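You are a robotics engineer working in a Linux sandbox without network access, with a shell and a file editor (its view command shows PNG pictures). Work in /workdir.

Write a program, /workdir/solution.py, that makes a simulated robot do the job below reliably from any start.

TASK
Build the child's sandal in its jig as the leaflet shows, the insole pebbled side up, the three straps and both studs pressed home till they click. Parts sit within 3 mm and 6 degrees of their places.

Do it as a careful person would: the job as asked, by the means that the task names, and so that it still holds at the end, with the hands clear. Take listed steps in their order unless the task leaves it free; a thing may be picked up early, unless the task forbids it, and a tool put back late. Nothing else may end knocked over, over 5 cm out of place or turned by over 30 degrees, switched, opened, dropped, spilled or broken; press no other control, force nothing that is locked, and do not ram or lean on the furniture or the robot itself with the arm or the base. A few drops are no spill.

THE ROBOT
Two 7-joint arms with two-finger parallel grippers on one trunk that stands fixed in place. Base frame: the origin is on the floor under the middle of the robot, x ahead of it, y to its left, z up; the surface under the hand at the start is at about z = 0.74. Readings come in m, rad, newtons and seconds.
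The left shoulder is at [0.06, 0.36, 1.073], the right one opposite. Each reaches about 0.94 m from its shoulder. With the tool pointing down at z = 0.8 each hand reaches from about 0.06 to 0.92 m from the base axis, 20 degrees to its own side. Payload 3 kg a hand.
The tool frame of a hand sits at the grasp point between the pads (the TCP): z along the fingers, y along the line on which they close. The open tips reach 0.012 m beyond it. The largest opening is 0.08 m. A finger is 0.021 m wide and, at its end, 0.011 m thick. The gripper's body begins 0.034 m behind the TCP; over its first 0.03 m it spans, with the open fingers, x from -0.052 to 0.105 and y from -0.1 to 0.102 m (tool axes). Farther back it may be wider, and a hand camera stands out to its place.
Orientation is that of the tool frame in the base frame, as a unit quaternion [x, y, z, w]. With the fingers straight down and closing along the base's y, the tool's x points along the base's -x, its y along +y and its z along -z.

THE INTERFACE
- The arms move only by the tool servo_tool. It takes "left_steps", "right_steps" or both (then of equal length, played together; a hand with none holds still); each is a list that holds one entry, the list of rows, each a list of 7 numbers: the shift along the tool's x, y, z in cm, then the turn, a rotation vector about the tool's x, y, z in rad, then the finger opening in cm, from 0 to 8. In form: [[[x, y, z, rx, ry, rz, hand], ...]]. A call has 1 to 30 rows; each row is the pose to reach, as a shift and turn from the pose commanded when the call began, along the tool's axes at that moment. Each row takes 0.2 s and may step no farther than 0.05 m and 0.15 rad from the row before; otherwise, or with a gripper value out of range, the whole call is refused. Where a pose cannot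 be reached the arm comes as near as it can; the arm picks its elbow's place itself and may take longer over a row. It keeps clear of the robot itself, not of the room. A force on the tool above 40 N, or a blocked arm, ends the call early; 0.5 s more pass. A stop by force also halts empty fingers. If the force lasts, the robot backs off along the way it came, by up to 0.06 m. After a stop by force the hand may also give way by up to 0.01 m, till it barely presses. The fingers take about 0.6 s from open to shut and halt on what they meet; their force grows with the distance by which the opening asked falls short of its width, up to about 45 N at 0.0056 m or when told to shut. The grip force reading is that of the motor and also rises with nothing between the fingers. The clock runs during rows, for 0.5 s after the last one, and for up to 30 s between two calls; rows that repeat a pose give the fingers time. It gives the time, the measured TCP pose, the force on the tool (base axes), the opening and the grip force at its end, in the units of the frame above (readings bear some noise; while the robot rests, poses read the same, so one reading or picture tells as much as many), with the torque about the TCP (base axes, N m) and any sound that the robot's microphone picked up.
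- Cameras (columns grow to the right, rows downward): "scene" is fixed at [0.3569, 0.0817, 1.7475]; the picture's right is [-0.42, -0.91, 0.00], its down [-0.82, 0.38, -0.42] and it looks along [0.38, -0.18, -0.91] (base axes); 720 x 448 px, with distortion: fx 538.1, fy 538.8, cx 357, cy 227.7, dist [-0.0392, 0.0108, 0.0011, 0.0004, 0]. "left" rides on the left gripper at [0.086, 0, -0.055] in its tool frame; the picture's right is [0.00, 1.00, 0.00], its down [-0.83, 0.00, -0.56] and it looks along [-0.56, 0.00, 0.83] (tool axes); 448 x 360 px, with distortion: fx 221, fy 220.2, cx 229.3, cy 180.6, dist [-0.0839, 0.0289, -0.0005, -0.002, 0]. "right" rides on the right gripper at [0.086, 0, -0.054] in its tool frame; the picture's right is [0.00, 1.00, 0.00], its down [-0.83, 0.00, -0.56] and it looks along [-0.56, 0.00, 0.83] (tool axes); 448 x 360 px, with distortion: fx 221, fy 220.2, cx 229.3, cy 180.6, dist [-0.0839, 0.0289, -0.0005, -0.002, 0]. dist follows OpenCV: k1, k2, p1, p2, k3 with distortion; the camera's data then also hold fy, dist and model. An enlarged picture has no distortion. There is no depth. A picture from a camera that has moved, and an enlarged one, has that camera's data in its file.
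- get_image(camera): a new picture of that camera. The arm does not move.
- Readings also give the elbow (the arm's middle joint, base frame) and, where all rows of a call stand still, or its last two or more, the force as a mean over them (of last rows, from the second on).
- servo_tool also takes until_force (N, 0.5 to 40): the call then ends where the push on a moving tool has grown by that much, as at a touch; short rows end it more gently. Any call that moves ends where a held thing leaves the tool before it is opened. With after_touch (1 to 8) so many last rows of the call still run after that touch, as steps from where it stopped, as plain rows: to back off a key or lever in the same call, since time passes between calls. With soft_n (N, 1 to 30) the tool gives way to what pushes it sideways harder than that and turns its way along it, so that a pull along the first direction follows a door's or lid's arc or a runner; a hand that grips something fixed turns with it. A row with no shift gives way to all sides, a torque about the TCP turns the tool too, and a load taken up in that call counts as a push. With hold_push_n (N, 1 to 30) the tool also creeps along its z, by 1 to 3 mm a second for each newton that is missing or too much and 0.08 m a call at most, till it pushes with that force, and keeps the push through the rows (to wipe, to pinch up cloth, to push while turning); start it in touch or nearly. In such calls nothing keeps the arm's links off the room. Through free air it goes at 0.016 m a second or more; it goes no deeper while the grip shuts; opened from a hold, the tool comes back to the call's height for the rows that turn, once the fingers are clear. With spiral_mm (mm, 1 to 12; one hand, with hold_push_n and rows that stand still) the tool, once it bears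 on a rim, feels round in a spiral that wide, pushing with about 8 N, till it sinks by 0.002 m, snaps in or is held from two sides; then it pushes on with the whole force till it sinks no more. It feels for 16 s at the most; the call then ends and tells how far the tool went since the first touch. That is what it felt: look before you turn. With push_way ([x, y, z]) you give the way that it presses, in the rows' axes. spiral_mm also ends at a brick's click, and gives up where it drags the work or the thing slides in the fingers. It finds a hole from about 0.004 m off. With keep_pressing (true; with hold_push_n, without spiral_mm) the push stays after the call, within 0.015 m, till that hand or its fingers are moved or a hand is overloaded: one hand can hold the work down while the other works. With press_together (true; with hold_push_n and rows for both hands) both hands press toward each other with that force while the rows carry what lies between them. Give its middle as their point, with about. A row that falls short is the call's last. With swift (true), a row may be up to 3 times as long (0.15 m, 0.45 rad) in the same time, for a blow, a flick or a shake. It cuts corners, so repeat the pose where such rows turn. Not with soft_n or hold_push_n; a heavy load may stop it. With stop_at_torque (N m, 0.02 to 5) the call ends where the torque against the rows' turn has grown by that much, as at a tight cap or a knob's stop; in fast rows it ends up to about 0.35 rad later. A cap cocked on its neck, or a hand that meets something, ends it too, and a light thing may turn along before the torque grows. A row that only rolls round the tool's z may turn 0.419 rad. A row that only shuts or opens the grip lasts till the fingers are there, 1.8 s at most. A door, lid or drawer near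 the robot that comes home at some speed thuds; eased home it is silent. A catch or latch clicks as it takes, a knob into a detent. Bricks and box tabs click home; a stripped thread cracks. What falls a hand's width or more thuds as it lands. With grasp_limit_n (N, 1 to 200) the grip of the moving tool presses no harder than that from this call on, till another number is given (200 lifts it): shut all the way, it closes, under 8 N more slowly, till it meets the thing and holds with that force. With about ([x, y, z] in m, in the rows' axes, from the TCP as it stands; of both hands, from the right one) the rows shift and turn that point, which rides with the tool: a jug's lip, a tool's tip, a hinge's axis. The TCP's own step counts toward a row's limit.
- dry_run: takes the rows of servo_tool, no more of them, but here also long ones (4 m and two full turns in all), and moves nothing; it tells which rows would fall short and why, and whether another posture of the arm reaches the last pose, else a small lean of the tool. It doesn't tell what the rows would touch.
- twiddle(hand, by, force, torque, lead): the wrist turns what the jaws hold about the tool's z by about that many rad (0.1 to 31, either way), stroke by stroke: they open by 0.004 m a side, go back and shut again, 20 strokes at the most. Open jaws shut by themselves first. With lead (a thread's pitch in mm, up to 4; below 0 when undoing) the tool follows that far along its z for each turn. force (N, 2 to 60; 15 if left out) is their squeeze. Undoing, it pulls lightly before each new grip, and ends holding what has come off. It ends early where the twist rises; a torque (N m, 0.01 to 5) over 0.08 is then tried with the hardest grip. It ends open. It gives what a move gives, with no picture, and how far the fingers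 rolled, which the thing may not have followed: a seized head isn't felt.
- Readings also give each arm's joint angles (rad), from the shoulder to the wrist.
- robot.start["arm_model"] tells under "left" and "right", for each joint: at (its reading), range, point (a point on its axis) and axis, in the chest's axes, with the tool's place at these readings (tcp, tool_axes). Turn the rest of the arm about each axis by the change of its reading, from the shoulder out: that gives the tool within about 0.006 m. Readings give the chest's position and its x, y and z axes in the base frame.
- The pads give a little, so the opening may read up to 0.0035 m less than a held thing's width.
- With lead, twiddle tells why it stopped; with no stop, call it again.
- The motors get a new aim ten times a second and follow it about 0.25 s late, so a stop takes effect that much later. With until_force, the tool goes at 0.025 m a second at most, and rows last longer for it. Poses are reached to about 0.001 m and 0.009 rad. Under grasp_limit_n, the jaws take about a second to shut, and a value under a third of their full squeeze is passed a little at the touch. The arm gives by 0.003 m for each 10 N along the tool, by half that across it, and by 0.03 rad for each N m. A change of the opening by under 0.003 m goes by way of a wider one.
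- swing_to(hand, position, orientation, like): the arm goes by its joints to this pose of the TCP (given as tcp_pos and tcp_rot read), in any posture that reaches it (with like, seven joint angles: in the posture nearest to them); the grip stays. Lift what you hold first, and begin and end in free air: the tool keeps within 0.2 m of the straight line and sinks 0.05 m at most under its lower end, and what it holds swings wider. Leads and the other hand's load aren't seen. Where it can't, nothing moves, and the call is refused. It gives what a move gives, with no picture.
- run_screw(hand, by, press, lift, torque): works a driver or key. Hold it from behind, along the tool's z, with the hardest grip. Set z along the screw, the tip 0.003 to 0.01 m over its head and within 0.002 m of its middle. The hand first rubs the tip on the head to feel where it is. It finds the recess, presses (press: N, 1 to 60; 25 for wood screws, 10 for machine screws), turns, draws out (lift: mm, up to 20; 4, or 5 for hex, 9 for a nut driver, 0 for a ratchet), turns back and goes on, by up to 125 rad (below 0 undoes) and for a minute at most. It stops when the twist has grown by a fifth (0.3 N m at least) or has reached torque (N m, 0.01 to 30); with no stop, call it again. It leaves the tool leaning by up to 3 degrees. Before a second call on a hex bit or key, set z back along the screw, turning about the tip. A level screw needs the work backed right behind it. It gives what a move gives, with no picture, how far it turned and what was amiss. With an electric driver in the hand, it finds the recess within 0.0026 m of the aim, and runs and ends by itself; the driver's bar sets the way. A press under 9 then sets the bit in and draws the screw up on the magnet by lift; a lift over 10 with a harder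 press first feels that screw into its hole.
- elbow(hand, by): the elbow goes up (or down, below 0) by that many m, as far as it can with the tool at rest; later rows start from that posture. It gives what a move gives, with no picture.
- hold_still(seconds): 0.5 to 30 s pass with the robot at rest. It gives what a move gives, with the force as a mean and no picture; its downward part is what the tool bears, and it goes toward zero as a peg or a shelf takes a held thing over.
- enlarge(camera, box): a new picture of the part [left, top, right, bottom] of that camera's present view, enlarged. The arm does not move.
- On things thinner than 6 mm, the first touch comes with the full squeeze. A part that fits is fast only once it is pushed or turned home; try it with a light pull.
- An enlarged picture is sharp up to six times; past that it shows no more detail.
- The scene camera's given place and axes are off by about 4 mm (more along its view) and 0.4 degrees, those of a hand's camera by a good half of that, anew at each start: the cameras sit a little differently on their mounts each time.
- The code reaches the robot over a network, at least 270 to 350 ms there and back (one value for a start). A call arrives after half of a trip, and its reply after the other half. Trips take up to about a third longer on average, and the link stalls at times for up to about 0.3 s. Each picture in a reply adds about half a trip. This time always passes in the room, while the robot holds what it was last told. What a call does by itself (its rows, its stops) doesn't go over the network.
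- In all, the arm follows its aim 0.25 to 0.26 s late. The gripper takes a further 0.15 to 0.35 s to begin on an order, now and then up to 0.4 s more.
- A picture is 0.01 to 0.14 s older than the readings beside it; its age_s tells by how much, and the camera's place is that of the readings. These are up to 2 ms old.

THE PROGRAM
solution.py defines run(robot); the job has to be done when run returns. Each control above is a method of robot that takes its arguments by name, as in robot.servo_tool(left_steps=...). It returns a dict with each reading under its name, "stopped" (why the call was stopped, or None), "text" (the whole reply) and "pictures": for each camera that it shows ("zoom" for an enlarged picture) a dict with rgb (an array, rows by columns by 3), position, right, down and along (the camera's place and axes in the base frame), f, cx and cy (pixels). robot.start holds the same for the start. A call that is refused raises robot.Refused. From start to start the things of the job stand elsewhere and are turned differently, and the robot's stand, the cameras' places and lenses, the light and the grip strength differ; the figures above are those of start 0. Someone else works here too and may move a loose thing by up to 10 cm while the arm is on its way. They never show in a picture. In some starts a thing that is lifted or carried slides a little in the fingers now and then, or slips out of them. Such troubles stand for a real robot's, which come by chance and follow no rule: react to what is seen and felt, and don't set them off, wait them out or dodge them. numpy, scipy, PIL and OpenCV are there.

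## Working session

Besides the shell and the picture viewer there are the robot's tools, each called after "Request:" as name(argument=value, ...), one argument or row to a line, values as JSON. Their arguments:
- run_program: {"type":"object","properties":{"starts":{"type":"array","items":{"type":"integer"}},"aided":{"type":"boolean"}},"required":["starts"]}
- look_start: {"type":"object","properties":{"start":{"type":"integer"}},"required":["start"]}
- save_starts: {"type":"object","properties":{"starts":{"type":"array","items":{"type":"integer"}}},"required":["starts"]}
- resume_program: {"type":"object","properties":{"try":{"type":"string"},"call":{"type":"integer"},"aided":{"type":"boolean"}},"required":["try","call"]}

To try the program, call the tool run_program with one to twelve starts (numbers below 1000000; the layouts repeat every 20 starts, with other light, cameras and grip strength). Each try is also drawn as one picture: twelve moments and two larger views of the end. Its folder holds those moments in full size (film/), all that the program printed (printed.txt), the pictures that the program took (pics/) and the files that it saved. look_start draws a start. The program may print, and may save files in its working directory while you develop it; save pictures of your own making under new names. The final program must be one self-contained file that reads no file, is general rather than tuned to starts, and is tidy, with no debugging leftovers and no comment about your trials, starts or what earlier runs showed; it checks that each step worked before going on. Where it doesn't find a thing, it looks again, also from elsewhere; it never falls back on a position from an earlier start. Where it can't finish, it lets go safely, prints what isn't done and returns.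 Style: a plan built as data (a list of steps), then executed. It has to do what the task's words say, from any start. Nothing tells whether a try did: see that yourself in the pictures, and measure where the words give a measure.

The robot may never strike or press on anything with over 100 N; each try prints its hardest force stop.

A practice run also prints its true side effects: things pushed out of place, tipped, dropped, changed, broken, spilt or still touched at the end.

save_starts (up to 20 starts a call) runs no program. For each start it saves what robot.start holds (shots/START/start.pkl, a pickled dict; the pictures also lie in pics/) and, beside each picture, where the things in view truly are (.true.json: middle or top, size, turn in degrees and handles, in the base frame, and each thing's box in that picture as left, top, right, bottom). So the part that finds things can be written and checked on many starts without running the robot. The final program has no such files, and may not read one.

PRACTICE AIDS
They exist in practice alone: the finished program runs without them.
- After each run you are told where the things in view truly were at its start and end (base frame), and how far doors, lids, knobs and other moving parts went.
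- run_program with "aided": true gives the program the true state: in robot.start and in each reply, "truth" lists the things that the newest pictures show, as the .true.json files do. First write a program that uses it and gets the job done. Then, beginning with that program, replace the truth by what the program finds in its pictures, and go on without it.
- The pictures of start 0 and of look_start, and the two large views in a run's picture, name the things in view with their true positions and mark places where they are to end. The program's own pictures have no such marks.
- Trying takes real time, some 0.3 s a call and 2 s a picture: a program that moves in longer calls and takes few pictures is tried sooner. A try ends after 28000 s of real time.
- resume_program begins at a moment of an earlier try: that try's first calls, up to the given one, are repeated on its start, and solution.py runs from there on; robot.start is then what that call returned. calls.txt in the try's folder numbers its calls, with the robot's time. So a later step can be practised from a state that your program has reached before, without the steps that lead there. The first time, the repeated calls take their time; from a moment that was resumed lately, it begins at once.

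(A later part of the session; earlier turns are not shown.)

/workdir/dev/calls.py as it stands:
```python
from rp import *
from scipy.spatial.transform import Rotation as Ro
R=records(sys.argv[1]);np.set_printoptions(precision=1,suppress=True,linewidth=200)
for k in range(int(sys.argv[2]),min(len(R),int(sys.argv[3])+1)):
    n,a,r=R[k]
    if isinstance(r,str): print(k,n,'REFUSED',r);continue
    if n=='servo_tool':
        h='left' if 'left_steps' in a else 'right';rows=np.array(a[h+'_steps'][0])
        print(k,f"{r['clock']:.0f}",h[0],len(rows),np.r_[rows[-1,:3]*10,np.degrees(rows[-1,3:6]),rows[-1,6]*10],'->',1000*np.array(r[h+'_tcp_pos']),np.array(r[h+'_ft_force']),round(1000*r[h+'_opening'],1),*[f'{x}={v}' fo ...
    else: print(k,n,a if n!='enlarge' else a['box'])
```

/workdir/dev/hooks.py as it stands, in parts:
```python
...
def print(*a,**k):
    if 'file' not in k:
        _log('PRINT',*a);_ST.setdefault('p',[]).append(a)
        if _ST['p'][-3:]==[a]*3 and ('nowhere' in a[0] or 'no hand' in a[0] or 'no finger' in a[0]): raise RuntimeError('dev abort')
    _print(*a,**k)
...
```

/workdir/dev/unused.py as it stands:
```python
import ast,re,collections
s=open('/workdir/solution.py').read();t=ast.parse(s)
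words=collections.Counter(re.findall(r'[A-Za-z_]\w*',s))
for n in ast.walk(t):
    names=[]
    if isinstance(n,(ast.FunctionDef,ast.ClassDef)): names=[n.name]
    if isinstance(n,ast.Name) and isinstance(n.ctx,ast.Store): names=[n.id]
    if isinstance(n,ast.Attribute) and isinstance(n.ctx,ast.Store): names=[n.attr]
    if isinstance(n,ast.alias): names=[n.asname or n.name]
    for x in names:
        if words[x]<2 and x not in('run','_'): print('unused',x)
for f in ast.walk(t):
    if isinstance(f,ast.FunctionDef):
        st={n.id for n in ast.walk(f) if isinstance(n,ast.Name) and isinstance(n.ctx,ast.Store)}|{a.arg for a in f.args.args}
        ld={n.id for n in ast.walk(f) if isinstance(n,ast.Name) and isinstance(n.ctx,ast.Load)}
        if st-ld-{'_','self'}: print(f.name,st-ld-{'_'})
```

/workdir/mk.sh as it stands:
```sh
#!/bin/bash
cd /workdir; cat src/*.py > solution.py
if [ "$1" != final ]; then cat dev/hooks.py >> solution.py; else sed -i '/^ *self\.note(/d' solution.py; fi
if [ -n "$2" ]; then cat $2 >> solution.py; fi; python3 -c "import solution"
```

```bash
cd /workdir && ls -d runs/*/dev.txt | sed 's#runs/##;s#_.*##' | uniq -c | tail -22 | tr '\n' ' '; echo; head -60 runs/036_start91/dev.txt | cut -c1-220; python3 - <<'E'
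import glob,re,numpy as np,collections
M=collections.defaultdict(list);F=collections.Counter();H=collections.defaultdict(list);C=collections.defaultdict(list)
for f in sorted(glob.glob('/workdir/runs/0[2-4]*/dev.txt')):
    run=f.split('/')[-2]
    if int(run[:3])<26: continue
    cur=None
    for l in open(f):
        m=re.search(r'\] measure (.*) (True|False) .* \[(.*)\]',l)
        if m and m[3]:
            g=[float(re.sub(r'np.float64|[()]','',x)) for x in m[3].split(',')];g=[x for x in g if x>=0]
            if m[2]=='True' and g: M[m[1]].append(((np.mean(g)+min(g))/2,run))
            if m[2]=='False': F[m[1]]+=1
        m=re.search(r'\] picked (.*) [\d.]+',l)
        if m: cur=m[1]
        m=re.search(r'\] hold ([\d.]+) ([\d.]+)',l)
        if m: H[cur].append((max(float(m[1]),float(m[2])),run))
for k,v in M.items():
    g=np.array([x[0] for x in v]);print(f'measure {k:13s} n={len(g):4d} false {F[k]:3d} p1/5/25/50',np.percentile(g,[1,5,25,50]).round(2))
for k,v in H.items():
    g=np.array([x[0] for x in v]);print(f'hold {str(k):13s} n={len(g):4d} p1/5/25/50',np.percentile(g,[1,5,25,50]).round(2),sorted(v)[:3])
E
```

```text
      8 017       1 018       1 019       1 020      10 021       1 022       8 023       6 024       6 025      10 026      11 027      12 028       2 030       4 033      10 034      10 036       4 040       1 041       1 042       1 043       1 044       6 048 
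[4 4s] sight jig [('(715.9,62.4,752.0) y-179.5 t0.0', 0.31), ('(715.9,62.4,752.0) y-179.5 t0.0', 0.31), ('(792.5,-552.3,752.0) y118.0 t0.0', 0.18)] 3.03
[36 60s] jig (715.8,64.9,752.0) y0.1 t0.0 leaflet (1061.2,105.0,872.5) y-1.3 t0.0 [-1.4,-0.9,6.4,7.8,6.1,0.5] [-2.3,-1.1,-2.8,1.4,-2.1,-3.5] 9.75
[53 94s] sight sole [('(685.5,224.9,768.1) y-179.8 t0.0', 0.51)] 1.43
[53 94s] sight insole [('(732.9,349.5,761.8) y-3.0 t1.5', 0.83)] 0.69
[53 94s] sight cushion [('(767.0,-240.3,763.5) y-0.0 t17.5', 0.63)] 0.49
[53 94s] sight shank [('(690.0,-244.4,759.5) y0.2 t10.6', 0.7)] 0.59
[53 94s] sight ring [('(610.0,-244.7,759.4) y-4.1 t0.7', 0.61)] 0.24
[53 94s] sight core [('(599.9,-184.5,759.5) y-34.1 t0.0', 0.77)] 0.28
[53 94s] sight instep strap [('(709.9,-140.2,778.4) y22.1 t0.7', 0.7)] 0.66
[53 94s] sight heel strap [('(636.3,-65.6,762.9) y-138.3 t50.6', 0.68)] 4.06
[53 94s] sight pink stud [('(803.7,-49.4,754.8) y-18.7 t0.0', 0.67)] 0.30
[53 94s] sight yellow stud [('(725.5,-310.1,747.5) y-14.2 t0.0', 0.62)] 0.30
[53 94s] sight toe strap [('(860.0,-338.7,762.8) y58.7 t0.0', 0.57)] 0.63
[53 94s] boards (714.6,-154.6,744.0) y0.1 t0.0 (728.8,284.8,744.0) y-2.9 t0.0 12.47
[57 112s] measure sole True (686.3,224.3,768.1) y-179.9 t0.3 [0.67, 0.66] 0.68
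[57 112s] plan sole left final w58.3 tilt 0/0 0.07
[64 126s] picked sole 58.60
[68 134s] hold 0.63 0.64 0.56
[68 134s] load shift [-0.7,0.1,-1.] rot [-0.,0.,0.] open 58.60
[70 136s] hold 0.64 0.66 0.50
[70 136s] load shift [-0.2,-0.,0.2] rot [-0.,0.,0.] open 58.60
[71 139s] mouth 11.50 12.29 [0.,0.] [-0.1,-0.4] [-0.7,-0.5,-0.7] [10.,-10.,-10.]
[72 140s] mouth 9.30 9.39 [-0.1,-0.] [-0.,-0.6] [0.3,0.6,-0.3] [40.,30.,-10.]
[73 141s] mouth 7.10 6.79 [-0.,0.] [-0.,-0.4] [-1.,0.5,-1.2] [30.,40.,0.]
[74 143s] mouth 4.90 4.39 [-0.1,0.1] [-0.1,-0.3] [-0.1,-0.1,-1.] [10.,40.,10.]
[75 144s] push 2.99 [-0.4,0.6,-1.5] [-30.,20.,40.] 0
[76 146s] push 0.89 [-0.3,0.7,0.3] [-40.,70.,-30.] 0
[77 147s] push 0.69 [-0.2,0.6,3.8] [-170.,180.,-30.] 0
[78 148s] push 0.49 [0.4,-0.9,3.] [0.,-270.,-10.] 0
[79 149s] push 0.49 [-3.6,1.,9.7] [250.,60.,-60.] 0
[88 163s] measure sole True (715.2,65.2,762.3) y0.3 t0.2 [0.71, 0.69] 0.68
[88 163s] offset sole [0.5,0.3] [-0.2,0.4,-0.7] base (715.8,64.9,752.0) y0.1 t0.0
[88 163s] DONE sole
[93 174s] measure cushion True (767.4,-239.6,758.9) y0.1 t0.3 [0.93, 0.95] 0.51
[93 174s] plan cushion right final w30 tilt 20/20 0.24
[100 188s] picked cushion 28.90
[105 193s] hold 0.83 0.83 0.71
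[105 193s] load shift [-0.4,-0.3,-0.9] rot [0.,-0.,0.] open 28.90
[107 196s] hold 0.87 0.89 0.67
[107 196s] load shift [-0.,0.,-0.] rot [-0.,-0.,0.] open 28.90
[108 198s] mouth 11.52 11.23 [0.,0.] [-0.5,0.8] [0.5,-0.5,-0.5] [-40.,10.,0.]
[109 199s] felt 3 at [-1.1,0.2,0.8] [0.6,0.,0.]
[118 214s] measure cushion True (761.1,65.0,763.4) y2.2 t0.5 [0.96, 0.83] 0.73
[118 214s] offset cushion [0.3,1.9] [0.1,-0.3,-0.3] base (714.9,65.2,763.0) y0.4 t0.0
[118 214s] DONE cushion
[122 220s] measure shank True (690.2,-244.6,759.4) y0.1 t0.1 [0.88, 0.92] 0.49
[122 220s] plan shank right final w56 tilt 0/0 0.12
[129 235s] picked shank 54.70
[134 243s] hold 0.79 0.82 2.49
[134 243s] load shift [-0.2,-0.8,-0.2] rot [0.,-0.,-0.] open 54.70
[136 245s] hold 0.59 0.86 6.41
[136 245s] load shift [0.1,-0.1,-0.7] rot [-2.4,-4.8,-3.4] open 54.70
[137 247s] mouth 11.50 11.47 [0.,0.] [0.2,-0.] [-0.3,-0.2,-0.2] [-20.,20.,-30.]
[138 248s] mouth 10.00 10.17 [-0.,-0.] [0.2,-0.1] [0.5,0.6,-0.8] [-20.,0.,0.]
[148 262s] measure shank True (699.1,70.1,763.3) y0.5 t0.0 [0.95, 0.96] 0.59
[148 262s] offset shank [0.1,0.2] [0.1,0.1,-0.4] base (714.9,65.3,763.0) y0.3 t0.0
[148 262s] DONE shank
[152 269s] measure ring True (610.2,-244.7,759.5) y-5.1 t0.3 [0.79, 0.78] 0.61
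[152 269s] plan ring right final w31.1 tilt 0/0 0.32
[159 284s] picked ring 29.80
measure sole          n= 468 false  64 p1/5/25/50 [0.55 0.64 0.69 0.71]
measure cushion       n= 144 false   0 p1/5/25/50 [0.67 0.73 0.81 0.87]
measure heel strap    n= 204 false 112 p1/5/25/50 [0.56 0.6  0.67 0.78]
measure shank         n= 130 false   1 p1/5/25/50 [0.67 0.76 0.82 0.88]
measure ring          n= 135 false   0 p1/5/25/50 [0.54 0.65 0.74 0.8 ]
measure core          n= 153 false   0 p1/5/25/50 [0.64 0.71 0.8  0.86]
measure insole        n= 140 false   0 p1/5/25/50 [0.74 0.8  0.85 0.88]
measure toe strap     n= 162 false  18 p1/5/25/50 [0.59 0.63 0.71 0.75]
measure instep strap  n= 149 false   0 p1/5/25/50 [0.63 0.67 0.72 0.76]
measure pink stud     n= 210 false  16 p1/5/25/50 [0.52 0.66 0.77 0.82]
measure yellow stud   n= 210 false   3 p1/5/25/50 [0.58 0.68 0.79 0.84]
measure jig           n=   5 false  14 p1/5/25/50 [0.54 0.55 0.64 0.68]
hold sole          n= 136 p1/5/25/50 [0.4  0.59 0.63 0.68] [(0.31, '028_start50'), (0.32, '028_start50'), (0.56, '034_start63')]
hold cushion       n= 126 p1/5/25/50 [0.79 0.83 0.87 0.89] [(0.77, '036_start87'), (0.79, '026_start20'), (0.8, '036_start87')]
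hold shank         n= 128 p1/5/25/50 [0.24 0.57 0.83 0.86] [(0.22, '026_start27'), (0.23, '026_start26'), (0.25, '026_start27')]
hold ring          n= 124 p1/5/25/50 [0.78 0.78 0.8  0.81] [(0.77, '026_start23'), (0.78, '026_start29'), (0.78, '028_start42')]
hold core          n= 124 p1/5/25/50 [0.83 0.88 0.93 0.94] [(0.83, '027_start30'), (0.83, '027_start33'), (0.84, '034_start64')]
hold insole        n= 126 p1/5/25/50 [0.7  0.77 0.83 0.88] [(0.68, '040_start83'), (0.7, '036_start85'), (0.72, '040_start85')]
hold toe strap     n= 133 p1/5/25/50 [0.56 0.77 0.81 0.82] [(0.43, '033_start44'), (0.52, '033_start44'), (0.66, '028_start50')]
hold instep strap  n= 124 p1/5/25/50 [0.76 0.77 0.8  0.82] [(0.75, '036_start86'), (0.76, '028_start41'), (0.76, '034_start62')]
hold heel strap    n= 134 p1/5/25/50 [0.42 0.45 0.59 0.7 ] [(0.41, '036_start90'), (0.42, '040_start90'), (0.43, '026_start25')]
hold pink stud     n= 118 p1/5/25/50 [0.73 0.78 0.84 0.88] [(0.72, '026_start26'), (0.73, '028_start41'), (0.75, '028_start42')]
hold yellow stud   n= 122 p1/5/25/50 [0.76 0.79 0.84 0.86] [(0.75, '027_start39'), (0.76, '036_start87'), (0.77, '027_start33')]
```

```bash
cd /workdir && grep -c "measure .* False" runs/0[2-4]*/dev.txt | grep -v ":0" | sed 's#runs/##;s#/dev.txt##' | awk -F_ '$1>=26' | tr '\n' ' '; echo; grep -h "measure .* False" runs/03[46]*/dev.txt runs/048*/dev.txt | cut -c1-130 | head -40; echo; grep "boards" runs/03[46]*/dev.txt runs/048*/dev.txt runs/028*/dev.txt| sed 's#runs/##;s#/dev.txt:.*boards##' | awk '{split($1,a,"start"); print a[2]%20, $0}' | sort -n | cut -c1-120
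```

```text
026_start23:6 027_start30:2 027_start32:2 027_start40:1 028_start47:2 028_start49:3 028_start50:15 033_start41:3 033_start44:2 033_start47:164 033_start53:8 034_start62:1 034_start64:1 034_start69:2 036_start87:2 040_start88:2 042_start88:2 044_start88:8 048_start94:2 
[450 788s] measure yellow stud False (678.3,15.7,829.8) y83.6 t0.0 [0.2, 0.64] 1.33
[458 847s] measure yellow stud False (678.1,17.0,829.9) y81.9 t0.0 [0.18, 0.81] 1.14
[57 130s] measure toe strap False (602.2,-82.4,770.2) y1.4 t167.0 [0.15, 0.16] 3.28
[61 141s] measure toe strap False (753.3,366.2,768.6) y-87.6 t147.0 [0.02, 0.03] 2.48
[384 687s] measure pink stud False (682.9,-33.7,755.2) y18.0 t0.0 [-1, -1] 1.58
[388 696s] measure pink stud False (682.9,-33.7,755.2) y18.0 t0.0 [-1, -1] 1.68
[120 246s] measure toe strap False (611.5,176.6,770.0) y-57.6 t31.6 [0.2, 0.17] 2.61
[124 254s] measure toe strap False (696.8,21.6,758.9) y-93.2 t86.3 [0.09, 0.1] 2.66

2 034_start62 (665.0,-205.0,744.0) y-0.1 t0.0 (698.0,239.5,744.0) y4.2 t0.0 9.21
2 036_start102 (664.6,-204.9,744.0) y-0.2 t0.0 (697.9,239.8,744.0) y4.2 t0.0 8.73
2 048_start122 (665.2,-204.7,744.0) y-0.1 t0.0 (698.3,240.0,744.0) y4.2 t0.0 9.47
3 034_start63 (614.7,-204.8,744.0) y0.1 t0.0 (602.2,245.1,744.0) y1.5 t0.0 11.88
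3 036_start83 (614.9,-205.2,744.0) y0.1 t0.0 (602.9,244.3,744.0) y1.5 t0.0 12.13
4 034_start64 (664.6,-205.4,744.0) y-0.0 t0.0 (686.3,239.1,744.0) y-1.3 t0.0 21.50
4 036_start84 (664.3,-205.5,744.0) y-0.0 t0.0 (686.2,238.3,744.0) y-1.4 t0.0 9.32
5 034_start65 (614.4,-105.1,744.0) y0.1 t0.0 (614.5,334.6,744.0) y0.1 t0.0 13.31
5 036_start85 (614.4,-105.3,744.0) y0.1 t0.0 (614.7,334.2,744.0) y0.0 t0.0 11.40
5 048_start105 (615.5,-104.9,744.0) y-0.0 t0.0 (615.2,335.0,744.0) y-0.0 t0.0 20.13
6 034_start66 (607.0,-211.1,744.0) y2.2 t0.0 (597.0,237.6,744.0) y2.6 t0.0 14.39
6 036_start86 (606.7,-211.1,744.0) y2.2 t0.0 (596.6,237.8,744.0) y2.6 t0.0 12.42
7 034_start67 (671.3,-152.1,744.0) y2.7 t0.0 (664.5,290.4,744.0) y5.8 t0.0 12.16
7 036_start87 (671.1,-152.1,744.0) y2.6 t0.0 (664.7,290.7,744.0) y5.7 t0.0 12.08
8 034_start68 (564.8,-255.1,744.0) y-0.0 t0.0 (564.9,185.0,744.0) y0.0 t0.0 15.36
8 036_start88 (564.7,-255.1,744.0) y-0.0 t0.0 (565.0,184.8,744.0) y-0.0 t0.0 13.04
8 048_start108 (564.6,-254.7,744.0) y0.0 t0.0 (564.5,185.5,744.0) y0.0 t0.0 14.32
9 034_start69 (714.7,-304.0,744.0) y0.3 t0.0 (676.2,144.0,744.0) y3.8 t0.0 36.24
9 036_start89 (714.6,-304.7,744.0) y0.0 t0.0 (676.0,144.1,744.0) y3.8 t0.0 18.65
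9 048_start109 (714.4,-305.1,744.0) y0.1 t0.0 (675.5,143.6,744.0) y3.7 t0.0 21.60
10 034_start70 (672.7,-100.4,744.0) y-1.3 t0.0 (637.9,344.5,744.0) y-5.6 t0.0 13.78
10 036_start90 (673.1,-100.1,744.0) y-1.3 t0.0 (638.3,344.3,744.0) y-5.6 t0.0 18.70
11 036_start91 (714.6,-154.6,744.0) y0.1 t0.0 (728.8,284.8,744.0) y-2.9 t0.0 12.47
13 034_start73 (614.8,-154.9,744.0) y0.0 t0.0 (625.3,285.1,744.0) y-2.2 t0.0 19.25
14 048_start94 (615.5,-205.2,744.0) y0.1 t0.0 (634.8,235.6,744.0) y4.2 t0.0 46.92
18 048_start98 (767.0,-255.3,744.0) y-2.8 t0.0 (750.1,177.0,744.0) y-0.2 t0.0 9.54
```

```bash
cd /workdir && cat dev/x_far.py && head -30 runs/044_start88/dev.txt | cut -c1-330; cd dev; python3 calls.py 044_start88 1 40 | cut -c1-220
```

```text
def _run(robot):
    _ST['max']=260;d=_pk.load(open('/workdir/dev/res88.pkl','rb'));now=dict(robot.start);now.pop('pictures',None)
    robot.start=d['start'];B=Builder(robot);b=B.bench
    b.hands[0].readings.update(now)
    for h in b.hands:
        h.camera.white,h.camera.error,h.camera.mounts=d['cams'][h.side];h.aim=h.tool
    b.places=dict(d['state']['places']);B.done=set(d['state']['done']);b.active=[b.hands[1]]
    for st in PLAN:
        if isinstance(st,Fitting) and st.part in B.done: B.begun[st.part]=st;B.clicks[st.part]=int(st.seat.clicks)
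    for st in PLAN[11:]: B.carry_out(st)
    print('The sandal is built.');B.withdraw()
[4 996s] measure heel strap True (953.8,-313.5,751.9) y163.4 t45.6 [0.85, 0.81] 2.47
[4 996s] plan heel strap right stage (812.9,-324.9,751.7) y-151.6 t45.6 gap4.0 slack5 w9 tilt 34/34 1.39
[12 1017s] picked heel strap 3.70
[15 1020s] REFUSED swing_to it found no way there; nothing moved
[16 1023s] SOUND heard: thud
[17 1024s] STOP stopped (right hand): the held thing left the tool; the commanded pose is now the measured one
[17 1024s] PRINT heel strap: the right hand was stopped (stopped (right hand): the held thing left the tool; the commanded pose is now the measured one); looking again.
[22 1032s] measure pink stud True (634.8,-399.0,747.5) y-33.3 t0.0 [0.77, 0.79] 0.97
[26 1040s] measure yellow stud True (472.8,-417.9,747.2) y26.1 t0.8 [0.82, 0.83] 0.85
[30 1050s] measure heel strap False (955.5,-313.6,751.5) y163.3 t45.5 [-1, -1] 2.54
[38 1068s] measure heel strap False (955.5,-313.6,751.5) y163.3 t45.5 [-1, -1] 2.09
[44 1081s] sight heel strap [('(852.1,-211.5,799.9) y63.1 t30.0', 0.52), ('(852.5,-197.8,769.4) y70.4 t0.0', 0.37), ('(917.2,-153.7,769.3) y175.0 t0.0', 0.0)] 2.18
[52 1096s] measure heel strap False (852.1,-211.5,799.9) y63.1 t30.0 [-1, 0.04] 2.58
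[59 1112s] measure heel strap False (852.5,-197.8,769.4) y70.4 t0.0 [-1, -1] 2.26
[65 1123s] sight heel strap [('(744.4,100.9,789.0) y-112.1 t75.6', 0.0)] 1.23
[69 1134s] sight heel strap [] 0.37
[73 1141s] sight heel strap [('(930.3,-127.8,769.3) y-60.0 t0.0', 0.0), ('(970.6,0.6,803.3) y-130.0 t0.0', 0.0), ('(942.9,-165.7,767.2) y78.4 t60.0', 0.0)] 2.46
[77 1150s] sight heel strap [] 1.20
[81 1159s] sight heel strap [('(825.6,-221.2,797.7) y94.7 t75.7', 0.52), ('(822.8,-202.6,771.1) y37.2 t0.0', 0.22)] 1.11
[87 1170s] measure heel strap False (825.6,-221.2,797.7) y94.7 t75.7 [0.01, -1] 1.95
[95 1182s] measure heel strap False (822.8,-202.6,771.1) y37.2 t0.0 [-1, 0.01] 2.19
[100 1197s] sight heel strap [] 0.34
[104 1205s] sight heel strap [('(822.1,-206.3,811.1) y-34.4 t0.0', 0.05), ('(870.4,-158.9,769.4) y-170.0 t90.0', 0.0)] 1.67
[109 1218s] sight heel strap [('(850.7,90.7,786.3) y65.0 t0.0', 0.0), ('(850.7,90.7,816.0) y39.5 t45.0', 0.0)] 1.56
[113 1225s] sight heel strap [] 0.32
[113 1225s] PRINT heel strap: the heel strap is nowhere in sight; looking again.
[118 1237s] measure pink stud True (635.4,-398.7,747.4) y-45.9 t0.6 [0.78, 0.81] 0.53
[122 1246s] measure yellow stud True (473.0,-418.0,747.5) y24.5 t0.5 [0.82, 0.87] 0.53
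[122 1246s] PRINT Starting the step over, because the heel strap is nowhere in sight.
[126 1254s] sight heel strap [('(807.4,63.0,804.7) y-82.3 t0.0', 0.1), ('(841.7,2.3,813.1) y64.0 t45.0', 0.0)] 1.68
1 swing_to {'hand': 'right', 'position': [0.8467503167616012, -0.3249848908605979, 0.8866262817382813], 'orientation': [-0.2588190451025207, 0.9659258262890682, 1.584809575715882e-17, 5.914589856893348e-17], 'like': [0.0
2 enlarge [151, 111, 307, 237]
3 swing_to {'hand': 'right', 'position': [0.843321441404927, -0.36749942155826193, 0.8569449970454716], 'orientation': [-0.4999999999999999, 0.8660254037844386, 3.0616169978683824e-17, 5.3028761936245346e-17], 'like': [-
4 enlarge [147, 153, 310, 285]
5 1002 r 1 [ 0.   0.  -7.6 -0.   0.   0.  80. ] -> [ 843.2 -367.6  863.8] [ 0.4 -0.5  0.1] 80.0 
6 swing_to {'hand': 'right', 'position': [0.9204271668175841, -0.3369765903330478, 0.8480046361132438], 'orientation': [0.9552375797431027, -0.008189466165728554, 0.29565624903320864, 0.006440597648751276], 'like': [-0.0
7 1006 r 2 [-4.3 -0.1  6.3 -0.  -0.  -0.  80. ] -> [ 920.2 -336.9  840.2] [ 0.3 -0.3  0.3] 80.0 until_force=10 
8 1008 r 2 [ 0.  0.  0. -0. -0. -0. 17.] -> [ 920.3 -337.   840.4] [-1.4 -0.1  0. ] 17.4 
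9 enlarge [100, 110, 297, 268]
10 1013 r 15 [-40.1  -0.6  58.5  -0.   -0.   -0.   17. ] -> [ 919.7 -336.8  769.1] [ 0.  -0.3 -0.4] 17.4 until_force=8 
11 1016 r 8 [-6.8 -0.   9.9 -0.  -0.  -0.  17. ] -> [ 920.1 -336.8  757.8] [-0.1 -0.4  0.3] 17.4 until_force=5 
12 1017 r 2 [ 0.  0.  0.  0. -0. -0.  0.] -> [ 920.  -336.9  758. ] [-1.1 -0.1 -0.3] 3.7 grasp_limit_n=40 
13 1019 r 4 [  8.5   0.1 -12.4   0.   -0.   -0.    0. ] -> [ 921.1 -336.7  771.9] [-0.2 -0.6 -0.3] 3.7 
14 1020 r 4 [ 46.7   0.6 -68.2   0.   -0.   -0.    0. ] -> [ 920.8 -337.4  853.1] [-0.4 -0.4 -0.5] 3.7 
15 swing_to REFUSED it found no way there; nothing moved
16 1023 r 6 [  77.3    1.  -112.9    0.    -0.    -0.     0. ] -> [ 921.6 -336.8  991.8] [-0.2  0.1 -0.2] 0.0 
17 swing_to {'hand': 'right', 'position': [0.56, -0.2, 1.0868525080622553], 'orientation': [0.0, 1.0, 0.0, 6.123233995736766e-17], 'like': [0.30939268899303374, 0.09804467977593243, -8.618273223759983e-05, 2.286043046739
18 swing_to {'hand': 'right', 'position': [0.6486917383994576, -0.40670771357522423, 0.8477807596222581], 'orientation': [0.9659258262890682, -0.2588190451025207, -5.914589856893348e-17, -1.584809575715882e-17], 'like': 
19 1029 r 2 [ 0. -0.  0.  0.  0.  0. 80.] -> [ 648.7 -406.4  847.6] [ 0.4  0.  -0.8] 79.9 
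20 enlarge [191, 145, 267, 206]
21 swing_to {'hand': 'right', 'position': [0.6277885709792524, -0.4124027074319672, 0.8477792100031452], 'orientation': [-0.4999999999999999, 0.8660254037844386, 3.0616169978683824e-17, 5.3028761936245346e-17], 'like': [
22 enlarge [191, 146, 267, 206]
23 swing_to {'hand': 'right', 'position': [0.480698975599669, -0.43218216479739885, 0.848466915032748], 'orientation': [0.8660254037844386, -0.5000000000000001, -5.3028761936245346e-17, -3.061616997868384e-17], 'like': [
24 enlarge [190, 144, 269, 207]
25 swing_to {'hand': 'right', 'position': [0.4588020844503573, -0.42641342988922015, 0.8484651843359448], 'orientation': [-0.2588190451025207, 0.9659258262890682, 1.584809575715882e-17, 5.914589856893348e-17], 'like': [-
26 enlarge [190, 143, 269, 207]
27 swing_to {'hand': 'right', 'position': [0.8863335958430919, -0.3535973982512025, 0.8642322826579963], 'orientation': [-0.25488700224417876, 0.9512512425641977, 0.044943455527547777, 0.16773125949652065], 'like': [-0.0
28 enlarge [150, 113, 308, 240]
29 swing_to {'hand': 'right', 'position': [0.9519783651565479, -0.3134928352430015, 0.9834707796455086], 'orientation': [0.9537169507482269, -5.839832055131951e-17, 0.300705799504273, 1.8412919742397685e-17], 'like': [0.
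30 enlarge [174, 163, 283, 251]
31 1054 r 1 [  8.3   0.  -11.8   0.   -0.    0.   80. ] -> [ 951.5 -313.4  996.2] [-0.7  0.2 -0.3] 79.9 
32 swing_to {'hand': 'right', 'position': [0.9046577790640986, -0.3136305338960439, 1.003955989504289], 'orientation': [0.0, 0.9848077530122081, 0.0, 0.1736481776669304], 'like': [0.0579177580723387, 0.9245605805121935, 
33 1061 r 3 [ 4.9  0.  13.5  0.   0.   0.  80. ] -> [ 905.  -313.5  989.1] [ 0.1 -0.2 -0.3] 79.9 until_force=10 
34 enlarge [158, 23, 300, 138]
35 1062 r 1 [ -5.6   0.  -15.4   0.    0.    0.   80. ] -> [ 905.3 -313.7 1004.6] [ 0.2 -0.6  0.8] 79.9 
36 swing_to {'hand': 'right', 'position': [0.9152954673928048, -0.29025086234181996, 1.0055506388847253], 'orientation': [0.9212198336973718, -0.24684011049074392, 0.29045949785607983, 0.07782838788448598], 'like': [0.12
37 1068 r 4 [-9.4  0.  13.4  0.   0.  -0.  80. ] -> [ 915.9 -290.6  989. ] [ 0.1  0.5 -0.2] 79.9 until_force=10 
38 enlarge [176, 135, 283, 221]
39 swing_to {'hand': 'right', 'position': [0.8493052989796346, -0.3749738806696722, 0.9123150433183569], 'orientation': [-0.2588190451025207, 0.9659258262890682, 1.584809575715882e-17, 5.914589856893348e-17], 'like': [-0
40 enlarge [22, 26, 437, 360]
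```

```bash
cd /workdir && cat src/50_planning.py
```

```text
# ---------------------------------------------------------------- room for the hand

# Boxes (low corner, high corner, spacing of test points) in the tool frame. For a finger, y
# counts outward from the face of its pad.
TIP = 12.0
FINGER = (((-9, 0, -6), (9, 13, TIP), 3.5), ((-11, 7, -15), (11, 20, -6), 5),
          ((-11, 11, -34), (11, 25.5, -15), 6))
BODY = (((-22, -102, -60), (22, 102, -34), 9), ((-32, -102, -145), (32, 102, -60), 13),
        ((-52, -17, -82), (-29, 17, -45), 9), ((60, -15, -90), (109, 15, -50), 9),
        ((-18, 44, -34), (18, 80, -25), 9), ((-18, -80, -34), (18, -44, -25), 9),
        ((-55, -55, -260), (55, 55, -100), 30))


def skin(boxes):
    """Points on the faces of boxes, but for those that face the wrist."""
    points = []
    for low, high, spacing in boxes:
        ticks = [np.linspace(a, b, int((b - a) / spacing) + 2) for a, b in zip(low, high)]
        grid = np.stack(np.meshgrid(*ticks), -1).reshape(-1, 3)
        points.append(grid[(grid[:, :2] == low[:2]).any(1) | (grid == high).any(1)])
    return np.vstack(points)


FINGER_SKIN, BODY_SKIN = skin(FINGER), skin(BODY)


def finger_points(width, gap):
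    """Points of the room that the fingers sweep as they close by gap each on that width."""
    one = FINGER_SKIN + np.outer(width / 2 + gap * (FINGER_SKIN[:, 1] > 5), Y)
    return np.vstack([one, one * (1, -1, 1)])


def fits_in_hand(points, width, spare=0):
    """Whether points in the tool frame stay out of the hand when the pads are that far apart."""
    folded = np.c_[points[:, 0], np.abs(points[:, 1]) - width / 2 - 2, points[:, 2]]
    return not any(((p > np.subtract(low, room)) & (p < np.add(high, room))).all(1).any()
                   for p, boxes, room in ((folded, FINGER, spare), (points, BODY, 3 + 3 * spare))
                   for low, high, _ in boxes)


def way_out(kind, at, tool, width, upward=Z):
    """The move that takes open fingers clear of a part: upward, or backward if they would catch."""
    cloud = apply(inv(tool) @ at, kind.mesh.cloud)
    if all(fits_in_hand(cloud - rise * upward @ tool[:3, :3], width) for rise in range(3, 40, 3)):
        return pose(12 * upward)
    return pose(-25 * tool[:3, 2])


class Relief:
    """A height map of the bench with some (mesh, pose) things on it, in 1 mm cells. `snags` are
    tool poses at which a grasp failed although the map showed room for it."""
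    CORNER, SIZE = np.array([150, -750]), np.array([1100, 1500])

    def __init__(self, things, snags):
        heights = np.full(self.SIZE, TABLE, np.float32)
        tris = np.vstack([np.zeros((0, 3, 3))] + [apply(at, m.points)[m.faces] for m, at in things])
        tris = tris[np.argsort(tris[..., 2].max(1))]
        cells = np.rint(tris[..., :2] - self.CORNER).astype(np.int32)[..., ::-1].copy()
        for corners, top in zip(cells, tris[..., 2].max(1).tolist()):
            cv2.fillConvexPoly(heights, corners, top)
        self.maps, self.snags = {0: heights}, snags

    def grown(self, margin):
        if margin not in self.maps:
            disc = cv2.getStructuringElement(cv2.MORPH_ELLIPSE if margin < 8 else cv2.MORPH_RECT,
                                             (2 * margin + 1,) * 2)
            self.maps[margin] = cv2.dilate(self.maps[0], disc)
        return self.maps[margin]

    def headroom(self, poses, points, margin):
        """For each pose, how far the points stay above all that lies within margin of them."""
        room = [np.zeros(0)]
        for first in range(0, len(poses), 500):
            world = apply(poses[first:first + 500], points)
            cells = np.clip(world[..., :2] - self.CORNER + 0.5, 0, self.SIZE - 1).astype(int)
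            room.append((world[..., 2] - self.grown(margin)[cells[..., 0], cells[..., 1]]).min(1))
        return np.concatenate(room)


# ---------------------------------------------------------------- grasps

@dataclass
class Grasp:
    """A tool pose in a thing's own frame, the width between the pads, their skew against the
    thing's faces, how poor a hold it is, how awkward it is for setting the thing in, and how
    much the width may change as the thing turns between the pads."""
    tool: np.ndarray
    width: float
    skew: float = 0.0
    cost: float = 0.0
    awkward: float = 0.0
    slack: float = 0.0

    def holds(self, opening):
        return max(self.width - 4.5 - self.slack, 0.8) < opening < self.width + 2.5 + self.slack


LEANS, HALF_ROUND = range(-50, 51, 10), range(-90, 91, 10)
ALL_ROUND, FINELY_ROUND = range(-180, 180, 10), range(-180, 180, 5)
ACROSS_X, ACROSS_Y, ACROSS_Z = [turn(Z, 90)], [np.eye(4)], [turn(X, 90)]
EITHER_WAY = [np.eye(4), turn(Z, 180)]


def pinches(point, frames, width, bites, leans=LEANS, skews=(0,), cost=0.0, awkward=0.0):
    """Grasps round a point. The pads close along the y of a frame, and the hand leans about that
    line or is skewed out of square. `bites` maps how far the tips go past the point to a cost."""
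    grasps = []
    for frame, bite, lean, skew in itertools.product(frames, bites, leans, skews):
        anchor = (-4.5 * np.clip(np.sin(np.radians(2 * lean)) * 1.5, -1, 1), 0,
                  TIP - bite - width / 2 * abs(np.sin(np.radians(skew))))
        tool = pose(point) @ frame @ DOWN @ turn(Y, lean) @ turn(X, skew) @ inv(pose(anchor))
        grasps.append(Grasp(tool, width, skew, cost + bites[bite] + abs(skew) / 2.5, awkward))
    return grasps


def insert_grasps(frames, width, **options):
    bites = {5.5: 0, 3.3: 1, 0.6: 3}
    return pinches((0, 0, INSERT / 2), frames, width, bites, HALF_ROUND, **options)


def face_grasps(rim, leans=(0,)):
    """For an insert that stands on its edge: by its two faces, near the top."""
    return pinches((0, rim - 4, INSERT / 2), [turn(X, -90)], INSERT, {4: 0, 1: 2}, leans,
                   cost=2, awkward=30)


def arch_grasps(name):
    """By the edges of the band at or beside its crown, or by one leg."""
    height, width = POST_FOOT[name] - 4.5, BAND_WIDTH[name]
    crown = pinches((0, 0, height), ACROSS_X, width, {11: 0, 7: 2}, skews=(0, 6, -6, 12, -12))
    beside = [pinches((0, y, height - y * y / 110), ACROSS_X, width, {10: 0, 6: 2}, cost=abs(y) / 4,
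                      awkward=10 * (abs(y) > 10)) for y in (-18, -8, 8, 18)]
    legs = [pinches((0, HALF_SPAN[name], z), EITHER_WAY, 3.6, {5: 0, 0: 1}, range(70, 300, 10),
                    cost=3) for z in (0, -5)]
    return sum(beside + legs, crown)


def stud_grasps(width):
    return [*pinches((0, 0, 4.5), ACROSS_Y, width, {6: 0, 3.7: 0.3, 2: 1.3, 1: 2}, FINELY_ROUND),
            *pinches((0, 0, 6), ACROSS_Z, 13, {4: 0}, (0,), cost=4, awkward=30)]


GRASPS = {
    "sole": pinches((-18, 3.95, 9), EITHER_WAY, 58.3, {6: 0, 1: 2}),
    "insole": [*pinches((-18, 3.95, 3.6), EITHER_WAY, 50.3, {5.2: 0, 2.9: 1, 0.3: 3}),
               *pinches((-52, 1, 3.6), EITHER_WAY, 48.7, {2.9: 1, 0.3: 3}, range(140, 221, 20))],
    "cushion": [*insert_grasps(ACROSS_X, 30, skews=(0, 5, -5, 8, -8)),
                *insert_grasps(ACROSS_Y, 46, cost=0.5)],
    "shank": [*insert_grasps(ACROSS_Y, 16), *insert_grasps(ACROSS_X, 56, cost=1.5),
              *face_grasps(8, LEANS)],
    "ring": [*insert_grasps(ACROSS_Y, 31.1), *face_grasps(15.5)],
    "core": [*insert_grasps(ACROSS_Y, 17), *face_grasps(8.5)],
    "toe strap": arch_grasps("toe strap"),
    "instep strap": arch_grasps("instep strap"),
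    "heel strap": [*pinches((0, 0, 24), EITHER_WAY, 65.8, {9: 0}, ALL_ROUND),
                   *pinches((3, 0, 30), EITHER_WAY, 65.8, {4: 1.5}, ALL_ROUND),
                   *pinches((0, 0, 0), EITHER_WAY, 65.8, {6: 2}, ALL_ROUND, awkward=30),
                   *pinches((-46.7, 0, 38.6), ACROSS_X, 3.8, {5: 2}, ALL_ROUND, awkward=30),
                   *pinches((-46.7, 0, 38.6), [turn(X, 90)], 16.1, {5: 2}, ALL_ROUND, awkward=30),
                   *(grasp for y in (31, -31) for z, awkward in ((24, 3), (0, 30)) for grasp in
                     pinches((0, y, z), EITHER_WAY, 3.8, {9: 2}, ALL_ROUND, awkward=awkward))],
    "pink stud": stud_grasps(19),
    "yellow stud": stud_grasps(22),
}
GRASPS = {name: [g for g in grasps
                 if fits_in_hand(apply(inv(g.tool), KINDS[name].mesh.cloud), g.width)]
          for name, grasps in GRASPS.items()}
PICK_GAP, TIGHT_GAPS = 4.0, (4.0, 2.0, 1.2)
LONG_PARTS = ("sole", "insole")


def rough_grasps(name, at):
    """Grasps good enough to lift a thing out of a tight spot: wherever pads that come from above
    would meet it on two opposite sides."""
    mesh, grasps = KINDS[name].mesh, []
    for yaw, lean, skew in itertools.product(range(0, 180, 10), range(-45, 46, 15), (0, 15, -15)):
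        frame = pose(apply(at, mesh.centre)) @ turn(Z, yaw) @ DOWN @ turn(Y, lean) @ turn(X, skew)
        frame = inv(at) @ frame
        cloud = apply(inv(frame), mesh.cloud)
        for x in np.linspace(-1, 1, 9) * min(0.45 * np.ptp(cloud[:, 0]), 50):
            strip = cloud[np.abs(cloud[:, 0] - x) < 9]
            low, high = strip[:, 1].min(initial=99), strip[:, 1].max(initial=-99)
            inner = strip[np.abs(strip[:, 0] - x) < 7]
            sides = [inner[np.abs(inner[:, 1] - y) < 0.6] for y in (low, high)]
            if high - low > 76 or not all(map(len, sides)):
                continue
            first, second = (np.array([side[:, 0].mean(), side[:, 2].min()]) for side in sides)
            askew = np.linalg.norm(first - second) / (high - low)
            for bite, cost in ((6.5, 0), (4, 1), (2, 3)) if askew < 0.6 else ():
                tool = shift(x, (low + high) / 2, max(first[1], second[1]) + bite - TIP)
                if fits_in_hand(cloud[:600] - tool[:3, 3], high - low):
                    cost += 6 * askew + (abs(first[0] - x) + abs(second[0] - x)) / 5 + abs(x) / 12
                    grasps += [Grasp(frame @ tool @ spin, np.ceil(high - low), cost=cost, slack=5)
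                               for spin in EITHER_WAY]
    return grasps


def slanting_grasps(at, grasps):
    """Pinches of a thin wall, swung out of square. The thing turns as the pads close on it."""
    slanting = []
    for grasp, (by, width) in itertools.product(grasps, ((15, 9), (-15, 9), (33, 16), (-33, 16))):
        if grasp.width < 5:
            tool = at @ grasp.tool
            tool = inv(at) @ nudge(tool, np.r_[0, 0, 0, np.radians(by) * Z], apply(tool, 6 * Z))
            slanting.append(Grasp(tool, width, cost=grasp.cost + width, slack=width - 4))
    return slanting


class Access:
    """How well each hand can hold a thing at one pose: `cost` by hand, twin and grasp, and `lift`,
    how far above that pose the fingers must let go. More lift than `proud` rules a grasp out.
    `best` is the cost with the best twin; `flush` is the same with no lift at all."""

    def __init__(self, hands, relief, grasps, poses, gap, proud=0.0):
        self.poses = poses
        self.tools = poses[:, None] @ np.array([g.tool for g in grasps])
        tilt = angle(self.tools[..., :3, 2], -Z)
        cost = (tilt / 25) ** 2 + [g.cost / 2 for g in grasps]
        cost[tilt >= (62 if gap >= 0 else 72)] = np.inf
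        for snag in relief.snags:
            turned = np.linalg.norm(rotvec((inv(snag) @ self.tools).reshape(-1, 4, 4)), axis=1)
            near = np.linalg.norm((self.tools - snag)[..., :3, 3], axis=-1) < 25
            cost += 6 * near * np.exp(-(turned.reshape(cost.shape) / 0.45) ** 2)
        self.lift = np.zeros(cost.shape)
        widths = np.array([g.width for g in grasps])
        margin = max(0, int(gap / 2))
        for width in np.unique(widths):
            live, fingers = np.isfinite(cost) & (widths == width), finger_points(width, gap)
            room = relief.headroom(self.tools[live], fingers, margin)
            self.lift[live] = np.maximum(0.4 - room, 0)
            live &= self.lift <= proud + 0.01
            tight = -relief.headroom(self.tools[live], fingers, 5) - self.lift[live]
            cost[live] += np.clip(tight, 0, 3) / 3
        live = np.isfinite(cost) & (self.lift <= proud + 0.01)
        body = relief.headroom(self.tools[live], BODY_SKIN, 3 if 0 < gap < PICK_GAP else 7)
        self.lift[live] = np.maximum(self.lift[live], (1.5 if 0 < gap < PICK_GAP else 3) - body)
        cost += self.lift / 8 + np.maximum(self.lift - 11, 0)
        cost[self.lift > proud + 0.01] = np.inf
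        live = self.clear = np.isfinite(cost)
        self.cost = np.array([cost] * len(hands))
        for number, hand in enumerate(hands):
            if live.any():
                self.cost[number][live] += hand.arm.solve(self.tools[live])[1]

    @property
    def best(self):
        return self.cost.min(1)

    @property
    def flush(self):
        return np.where(self.lift > 0.01, np.inf, self.cost).min(1)


@dataclass
class Carry:
    """One pick and one put. The grasp is in the frame of the thing as it was found, and `goal` is
    the look-alike of the asked pose that suits the arm. The fingers open by `gap` on each side.
    With an `onward` carry, the goal is in the air and the other hand takes the thing from there."""
    hand: Hand
    grasp: Grasp
    goal: np.ndarray
    final: bool
    gap: float = PICK_GAP
    onward: "Carry" = None


def join(hands, grasps, at, pick, put, final):
    """The best carry from one Access to another."""
    hand, grasp = np.unravel_index(np.argmin(pick.best + put.best), pick.best.shape)
    first, second = pick.cost[hand, :, grasp].argmin(), put.cost[hand, :, grasp].argmin()
    twin = inv(at) @ pick.poses[first]
    return Carry(hands[hand], replace(grasps[grasp], tool=twin @ grasps[grasp].tool),
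                 put.poses[second] @ inv(twin), final)


def shortlist(costs, cheapest, others):
    """Flat indices of the cheapest few of the finite costs, and of a spread of the others."""
    order = np.argsort(costs, axis=None)[:np.isfinite(costs).sum()]
    return sorted({*order[:cheapest], *order[::len(order) // others + 1]})


REGRASP_COST, HANDOVER_COST, DROP = 5.0, 6.0, 9.0
STANDOFF = shift(z=-100)


def hands_apart(first, second):
    """Whether two hands can come up to these grasps of one thing, and back off, and not touch."""
    for one, other in ((first, second), (second, first)):
        points = np.vstack([BODY_SKIN, finger_points(one.width, PICK_GAP)])
        for own, theirs in ((0, 0), (20, 0), (0, 20), (50, 0), (0, 50)):
            relative = shift(z=theirs) @ inv(other.tool) @ one.tool @ shift(z=-own)
            if not fits_in_hand(apply(relative, points), other.width + 4, 4):
                return False
    return True


def meeting(relief, kind, holders, spot):
    """The cost and pose of the best way for two (hand, grasp) to hold a thing above a spot."""
    left, right = (grasp.tool[:3, 2] for _, grasp in sorted(holders, key=lambda h: h[0].side))
    across = aligned(right - left, Y) @ pose(-kind.mesh.centre)
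    poses = np.array([pose(spot + height * Z) @ turn(Z, yaw) @ turn(Y, roll) @ across
                      for height in (110, 170) for yaw in (-25, 0, 25)
                      for roll in range(0, 360, 20)])
    cost = (poses[:, 2, 3] - spot[2]) / 100
    for hand, grasp in holders:
        tools = poses @ grasp.tool
        tilt = angle(tools[:, :3, 2], -Z)
        live = np.isfinite(cost) & (tilt < 105) & (relief.headroom(tools, BODY_SKIN[::3], 18) > 25)
        cost[~live] = np.inf
        if live.any():
            near, strain = hand.arm.solve(tools[live])
            back, more = hand.arm.solve(tools[live] @ STANDOFF)
            smooth = np.abs(near - back).max(1) < 0.7
            cost[live] += np.where(smooth, (strain + more + tilt[live] / 45) / 2, np.inf)
    return cost.min(), poses[cost.argmin()]


def plan_handover(hands, relief, name, at, pick, put, spot):
    """The cost and first carry of the best way to the goal by way of both hands."""
    kind, grasps, pairs = KINDS[name], GRASPS[name], []
    for giver, taker in ((0, 1), (1, 0)):
        for a, b, twin in itertools.product(shortlist(pick.cost[giver], 10, 24),
                                            shortlist(put.cost[taker], 10, 14), kind.twins()):
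            (_, first), (facing, second) = divmod(a, len(grasps)), divmod(b, len(grasps))
            onward = Carry(hands[taker], replace(grasps[second], tool=twin @ grasps[second].tool),
                           put.poses[facing] @ inv(twin), True)
            grasp = replace(grasps[first], tool=inv(at) @ pick.tools.reshape(-1, 4, 4)[a])
            cost = pick.cost[giver].flat[a] + put.cost[taker].flat[b]
            pairs.append((cost, hands[giver], grasp, onward))
    pairs.sort(key=lambda pair: pair[0])
    clear = (pair for pair in pairs if hands_apart(pair[2], pair[3].grasp))
    best = np.inf, None
    for tried, (cost, hand, grasp, onward) in enumerate(itertools.islice(clear, 60)):
        if cost > best[0] or best[1] and tried > 20:
            break
        more, goal = meeting(relief, kind, [(hand, grasp), (onward.hand, onward.grasp)], spot)
        if cost + more < best[0]:
            best = cost + more, Carry(hand, grasp, goal, False, onward=onward)
    return best


def plan_carry(hands, relief, name, at, goal, proud, resting_poses, middle):
    """The first carry on the best way to the goal: straight there, by way of resting poses, or
    from hand to hand above the middle of the bench."""
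    kind, grasps, twins = KINDS[name], GRASPS[name], KINDS[name].twins()
    rolled = turn(Z, 0 if kind.turns else np.degrees(np.arctan2(at[2, 1], at[2, 0])))
    pick = Access(hands, relief, grasps, at @ rolled @ twins, PICK_GAP)
    put = Access(hands, relief, grasps, goal @ twins, 0, proud)
    put.cost += [grasp.awkward for grasp in grasps]
    ways = [((pick.best + put.best).min(), join(hands, grasps, at, pick, put, True))]
    if ways[0][0] > REGRASP_COST + 2 and np.isfinite(pick.best.min() + put.best.min()):
        stops = [Access(hands, relief, grasps, rest @ twins, PICK_GAP, DROP)
                 for rest in resting_poses()]
        for stop in stops:
            stop.cost += stop.lift / 2
        arrive = np.reshape([stop.best for stop in stops], (-1, put.best.size))
        leave = np.reshape([stop.flush for stop in stops], (-1, put.best.size))
        onward = (leave + put.best.ravel()).min(1)
        for _ in range(2):
            onward = np.minimum(onward, [((arrive + row).min(1) + onward).min() + REGRASP_COST
                                         for row in leave])
        total = (arrive + pick.best.ravel()).min(1) + REGRASP_COST + onward
        if stops:
            ways.append((total.min(), join(hands, grasps, at, pick, stops[total.argmin()], False)))
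        if kind.mesh.radius > 35:
            cost, carry = plan_handover(hands, relief, name, at, pick, put, middle)
            ways.append((cost + HANDOVER_COST, carry))
    cost, carry = min(ways, key=lambda way: way[0])
    return carry if np.isfinite(cost) else None


def plan_removal(hands, relief, name, at, spots):
    """The best carry that takes a thing to one of the spots, and levels it on the way if it can."""
    kind = KINDS[name]
    grasps = [replace(grasp, tool=twin @ grasp.tool, cost=grasp.cost - 2)
              for twin in kind.twins(step=30) for grasp in GRASPS[name]]
    grasps += slanting_grasps(at, grasps) + rough_grasps(name, at)
    righting = rotvec(aligned(at[:3, 2] * (np.sign(at[2, 2]) if kind.flips else 1), Z))
    tilt, rests, slants = np.degrees(np.linalg.norm(righting)), [], []
    corrections = (0, 35, 55, 70) if kind.mesh.radius < 35 else (0, 45 * (tilt < 55))
    for by in np.unique(np.minimum(corrections, tilt)):
        attitude = turn(unit(righting), by) @ pose(rotation=at[:3, :3])
        rests += rest_at(kind, relief, spots, attitude, 45 if name in LONG_PARTS else 360)
        slants += [tilt - by] * (len(rests) - len(slants))
    for gap in TIGHT_GAPS if rests else ():
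        costs = Access(hands, relief, grasps, at[None], gap).best.min(0)
        some = [grasps[k] for k in shortlist(costs, 30, 120)]
        if some:
            pick = Access(hands, relief, some, at[None], gap)
            put = Access(hands, relief, some, np.array(rests), PICK_GAP, DROP)
            put.cost += put.lift / 2 + np.clip(np.array(slants)[:, None] - 20, 0, 90) / 4
            if np.isfinite((pick.best + put.best).min()):
                return replace(join(hands, some, at, pick, put, False), gap=gap)
    return None


def rest_at(kind, relief, spots, attitude, swing=360):
    """Poses in which a thing stands on one of the spots in that attitude, facing various ways."""
    poses = np.array([pose(spot) @ turn(Z, yaw) @ attitude @ pose(-kind.mesh.centre)
                      for spot in spots for yaw in range(0, swing, 45)]).reshape(-1, 4, 4)
    poses[:, 2, 3] -= relief.headroom(poses, np.vstack([kind.mesh.points, kind.mesh.cloud]), 0)
    return list(poses)
```

```bash
cd /workdir && ./mk.sh final && wc -l solution.py && awk 'length>100' solution.py | wc -l; python3 dev/unused.py; cp solution.py dev/final_049.py; md5sum solution.py; diff dev/final_045.py solution.py | grep -c '^[<>]'
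```

```text
2206 solution.py
0
bdaee8705f192ff09465181b9c480ae3  solution.py
69
```

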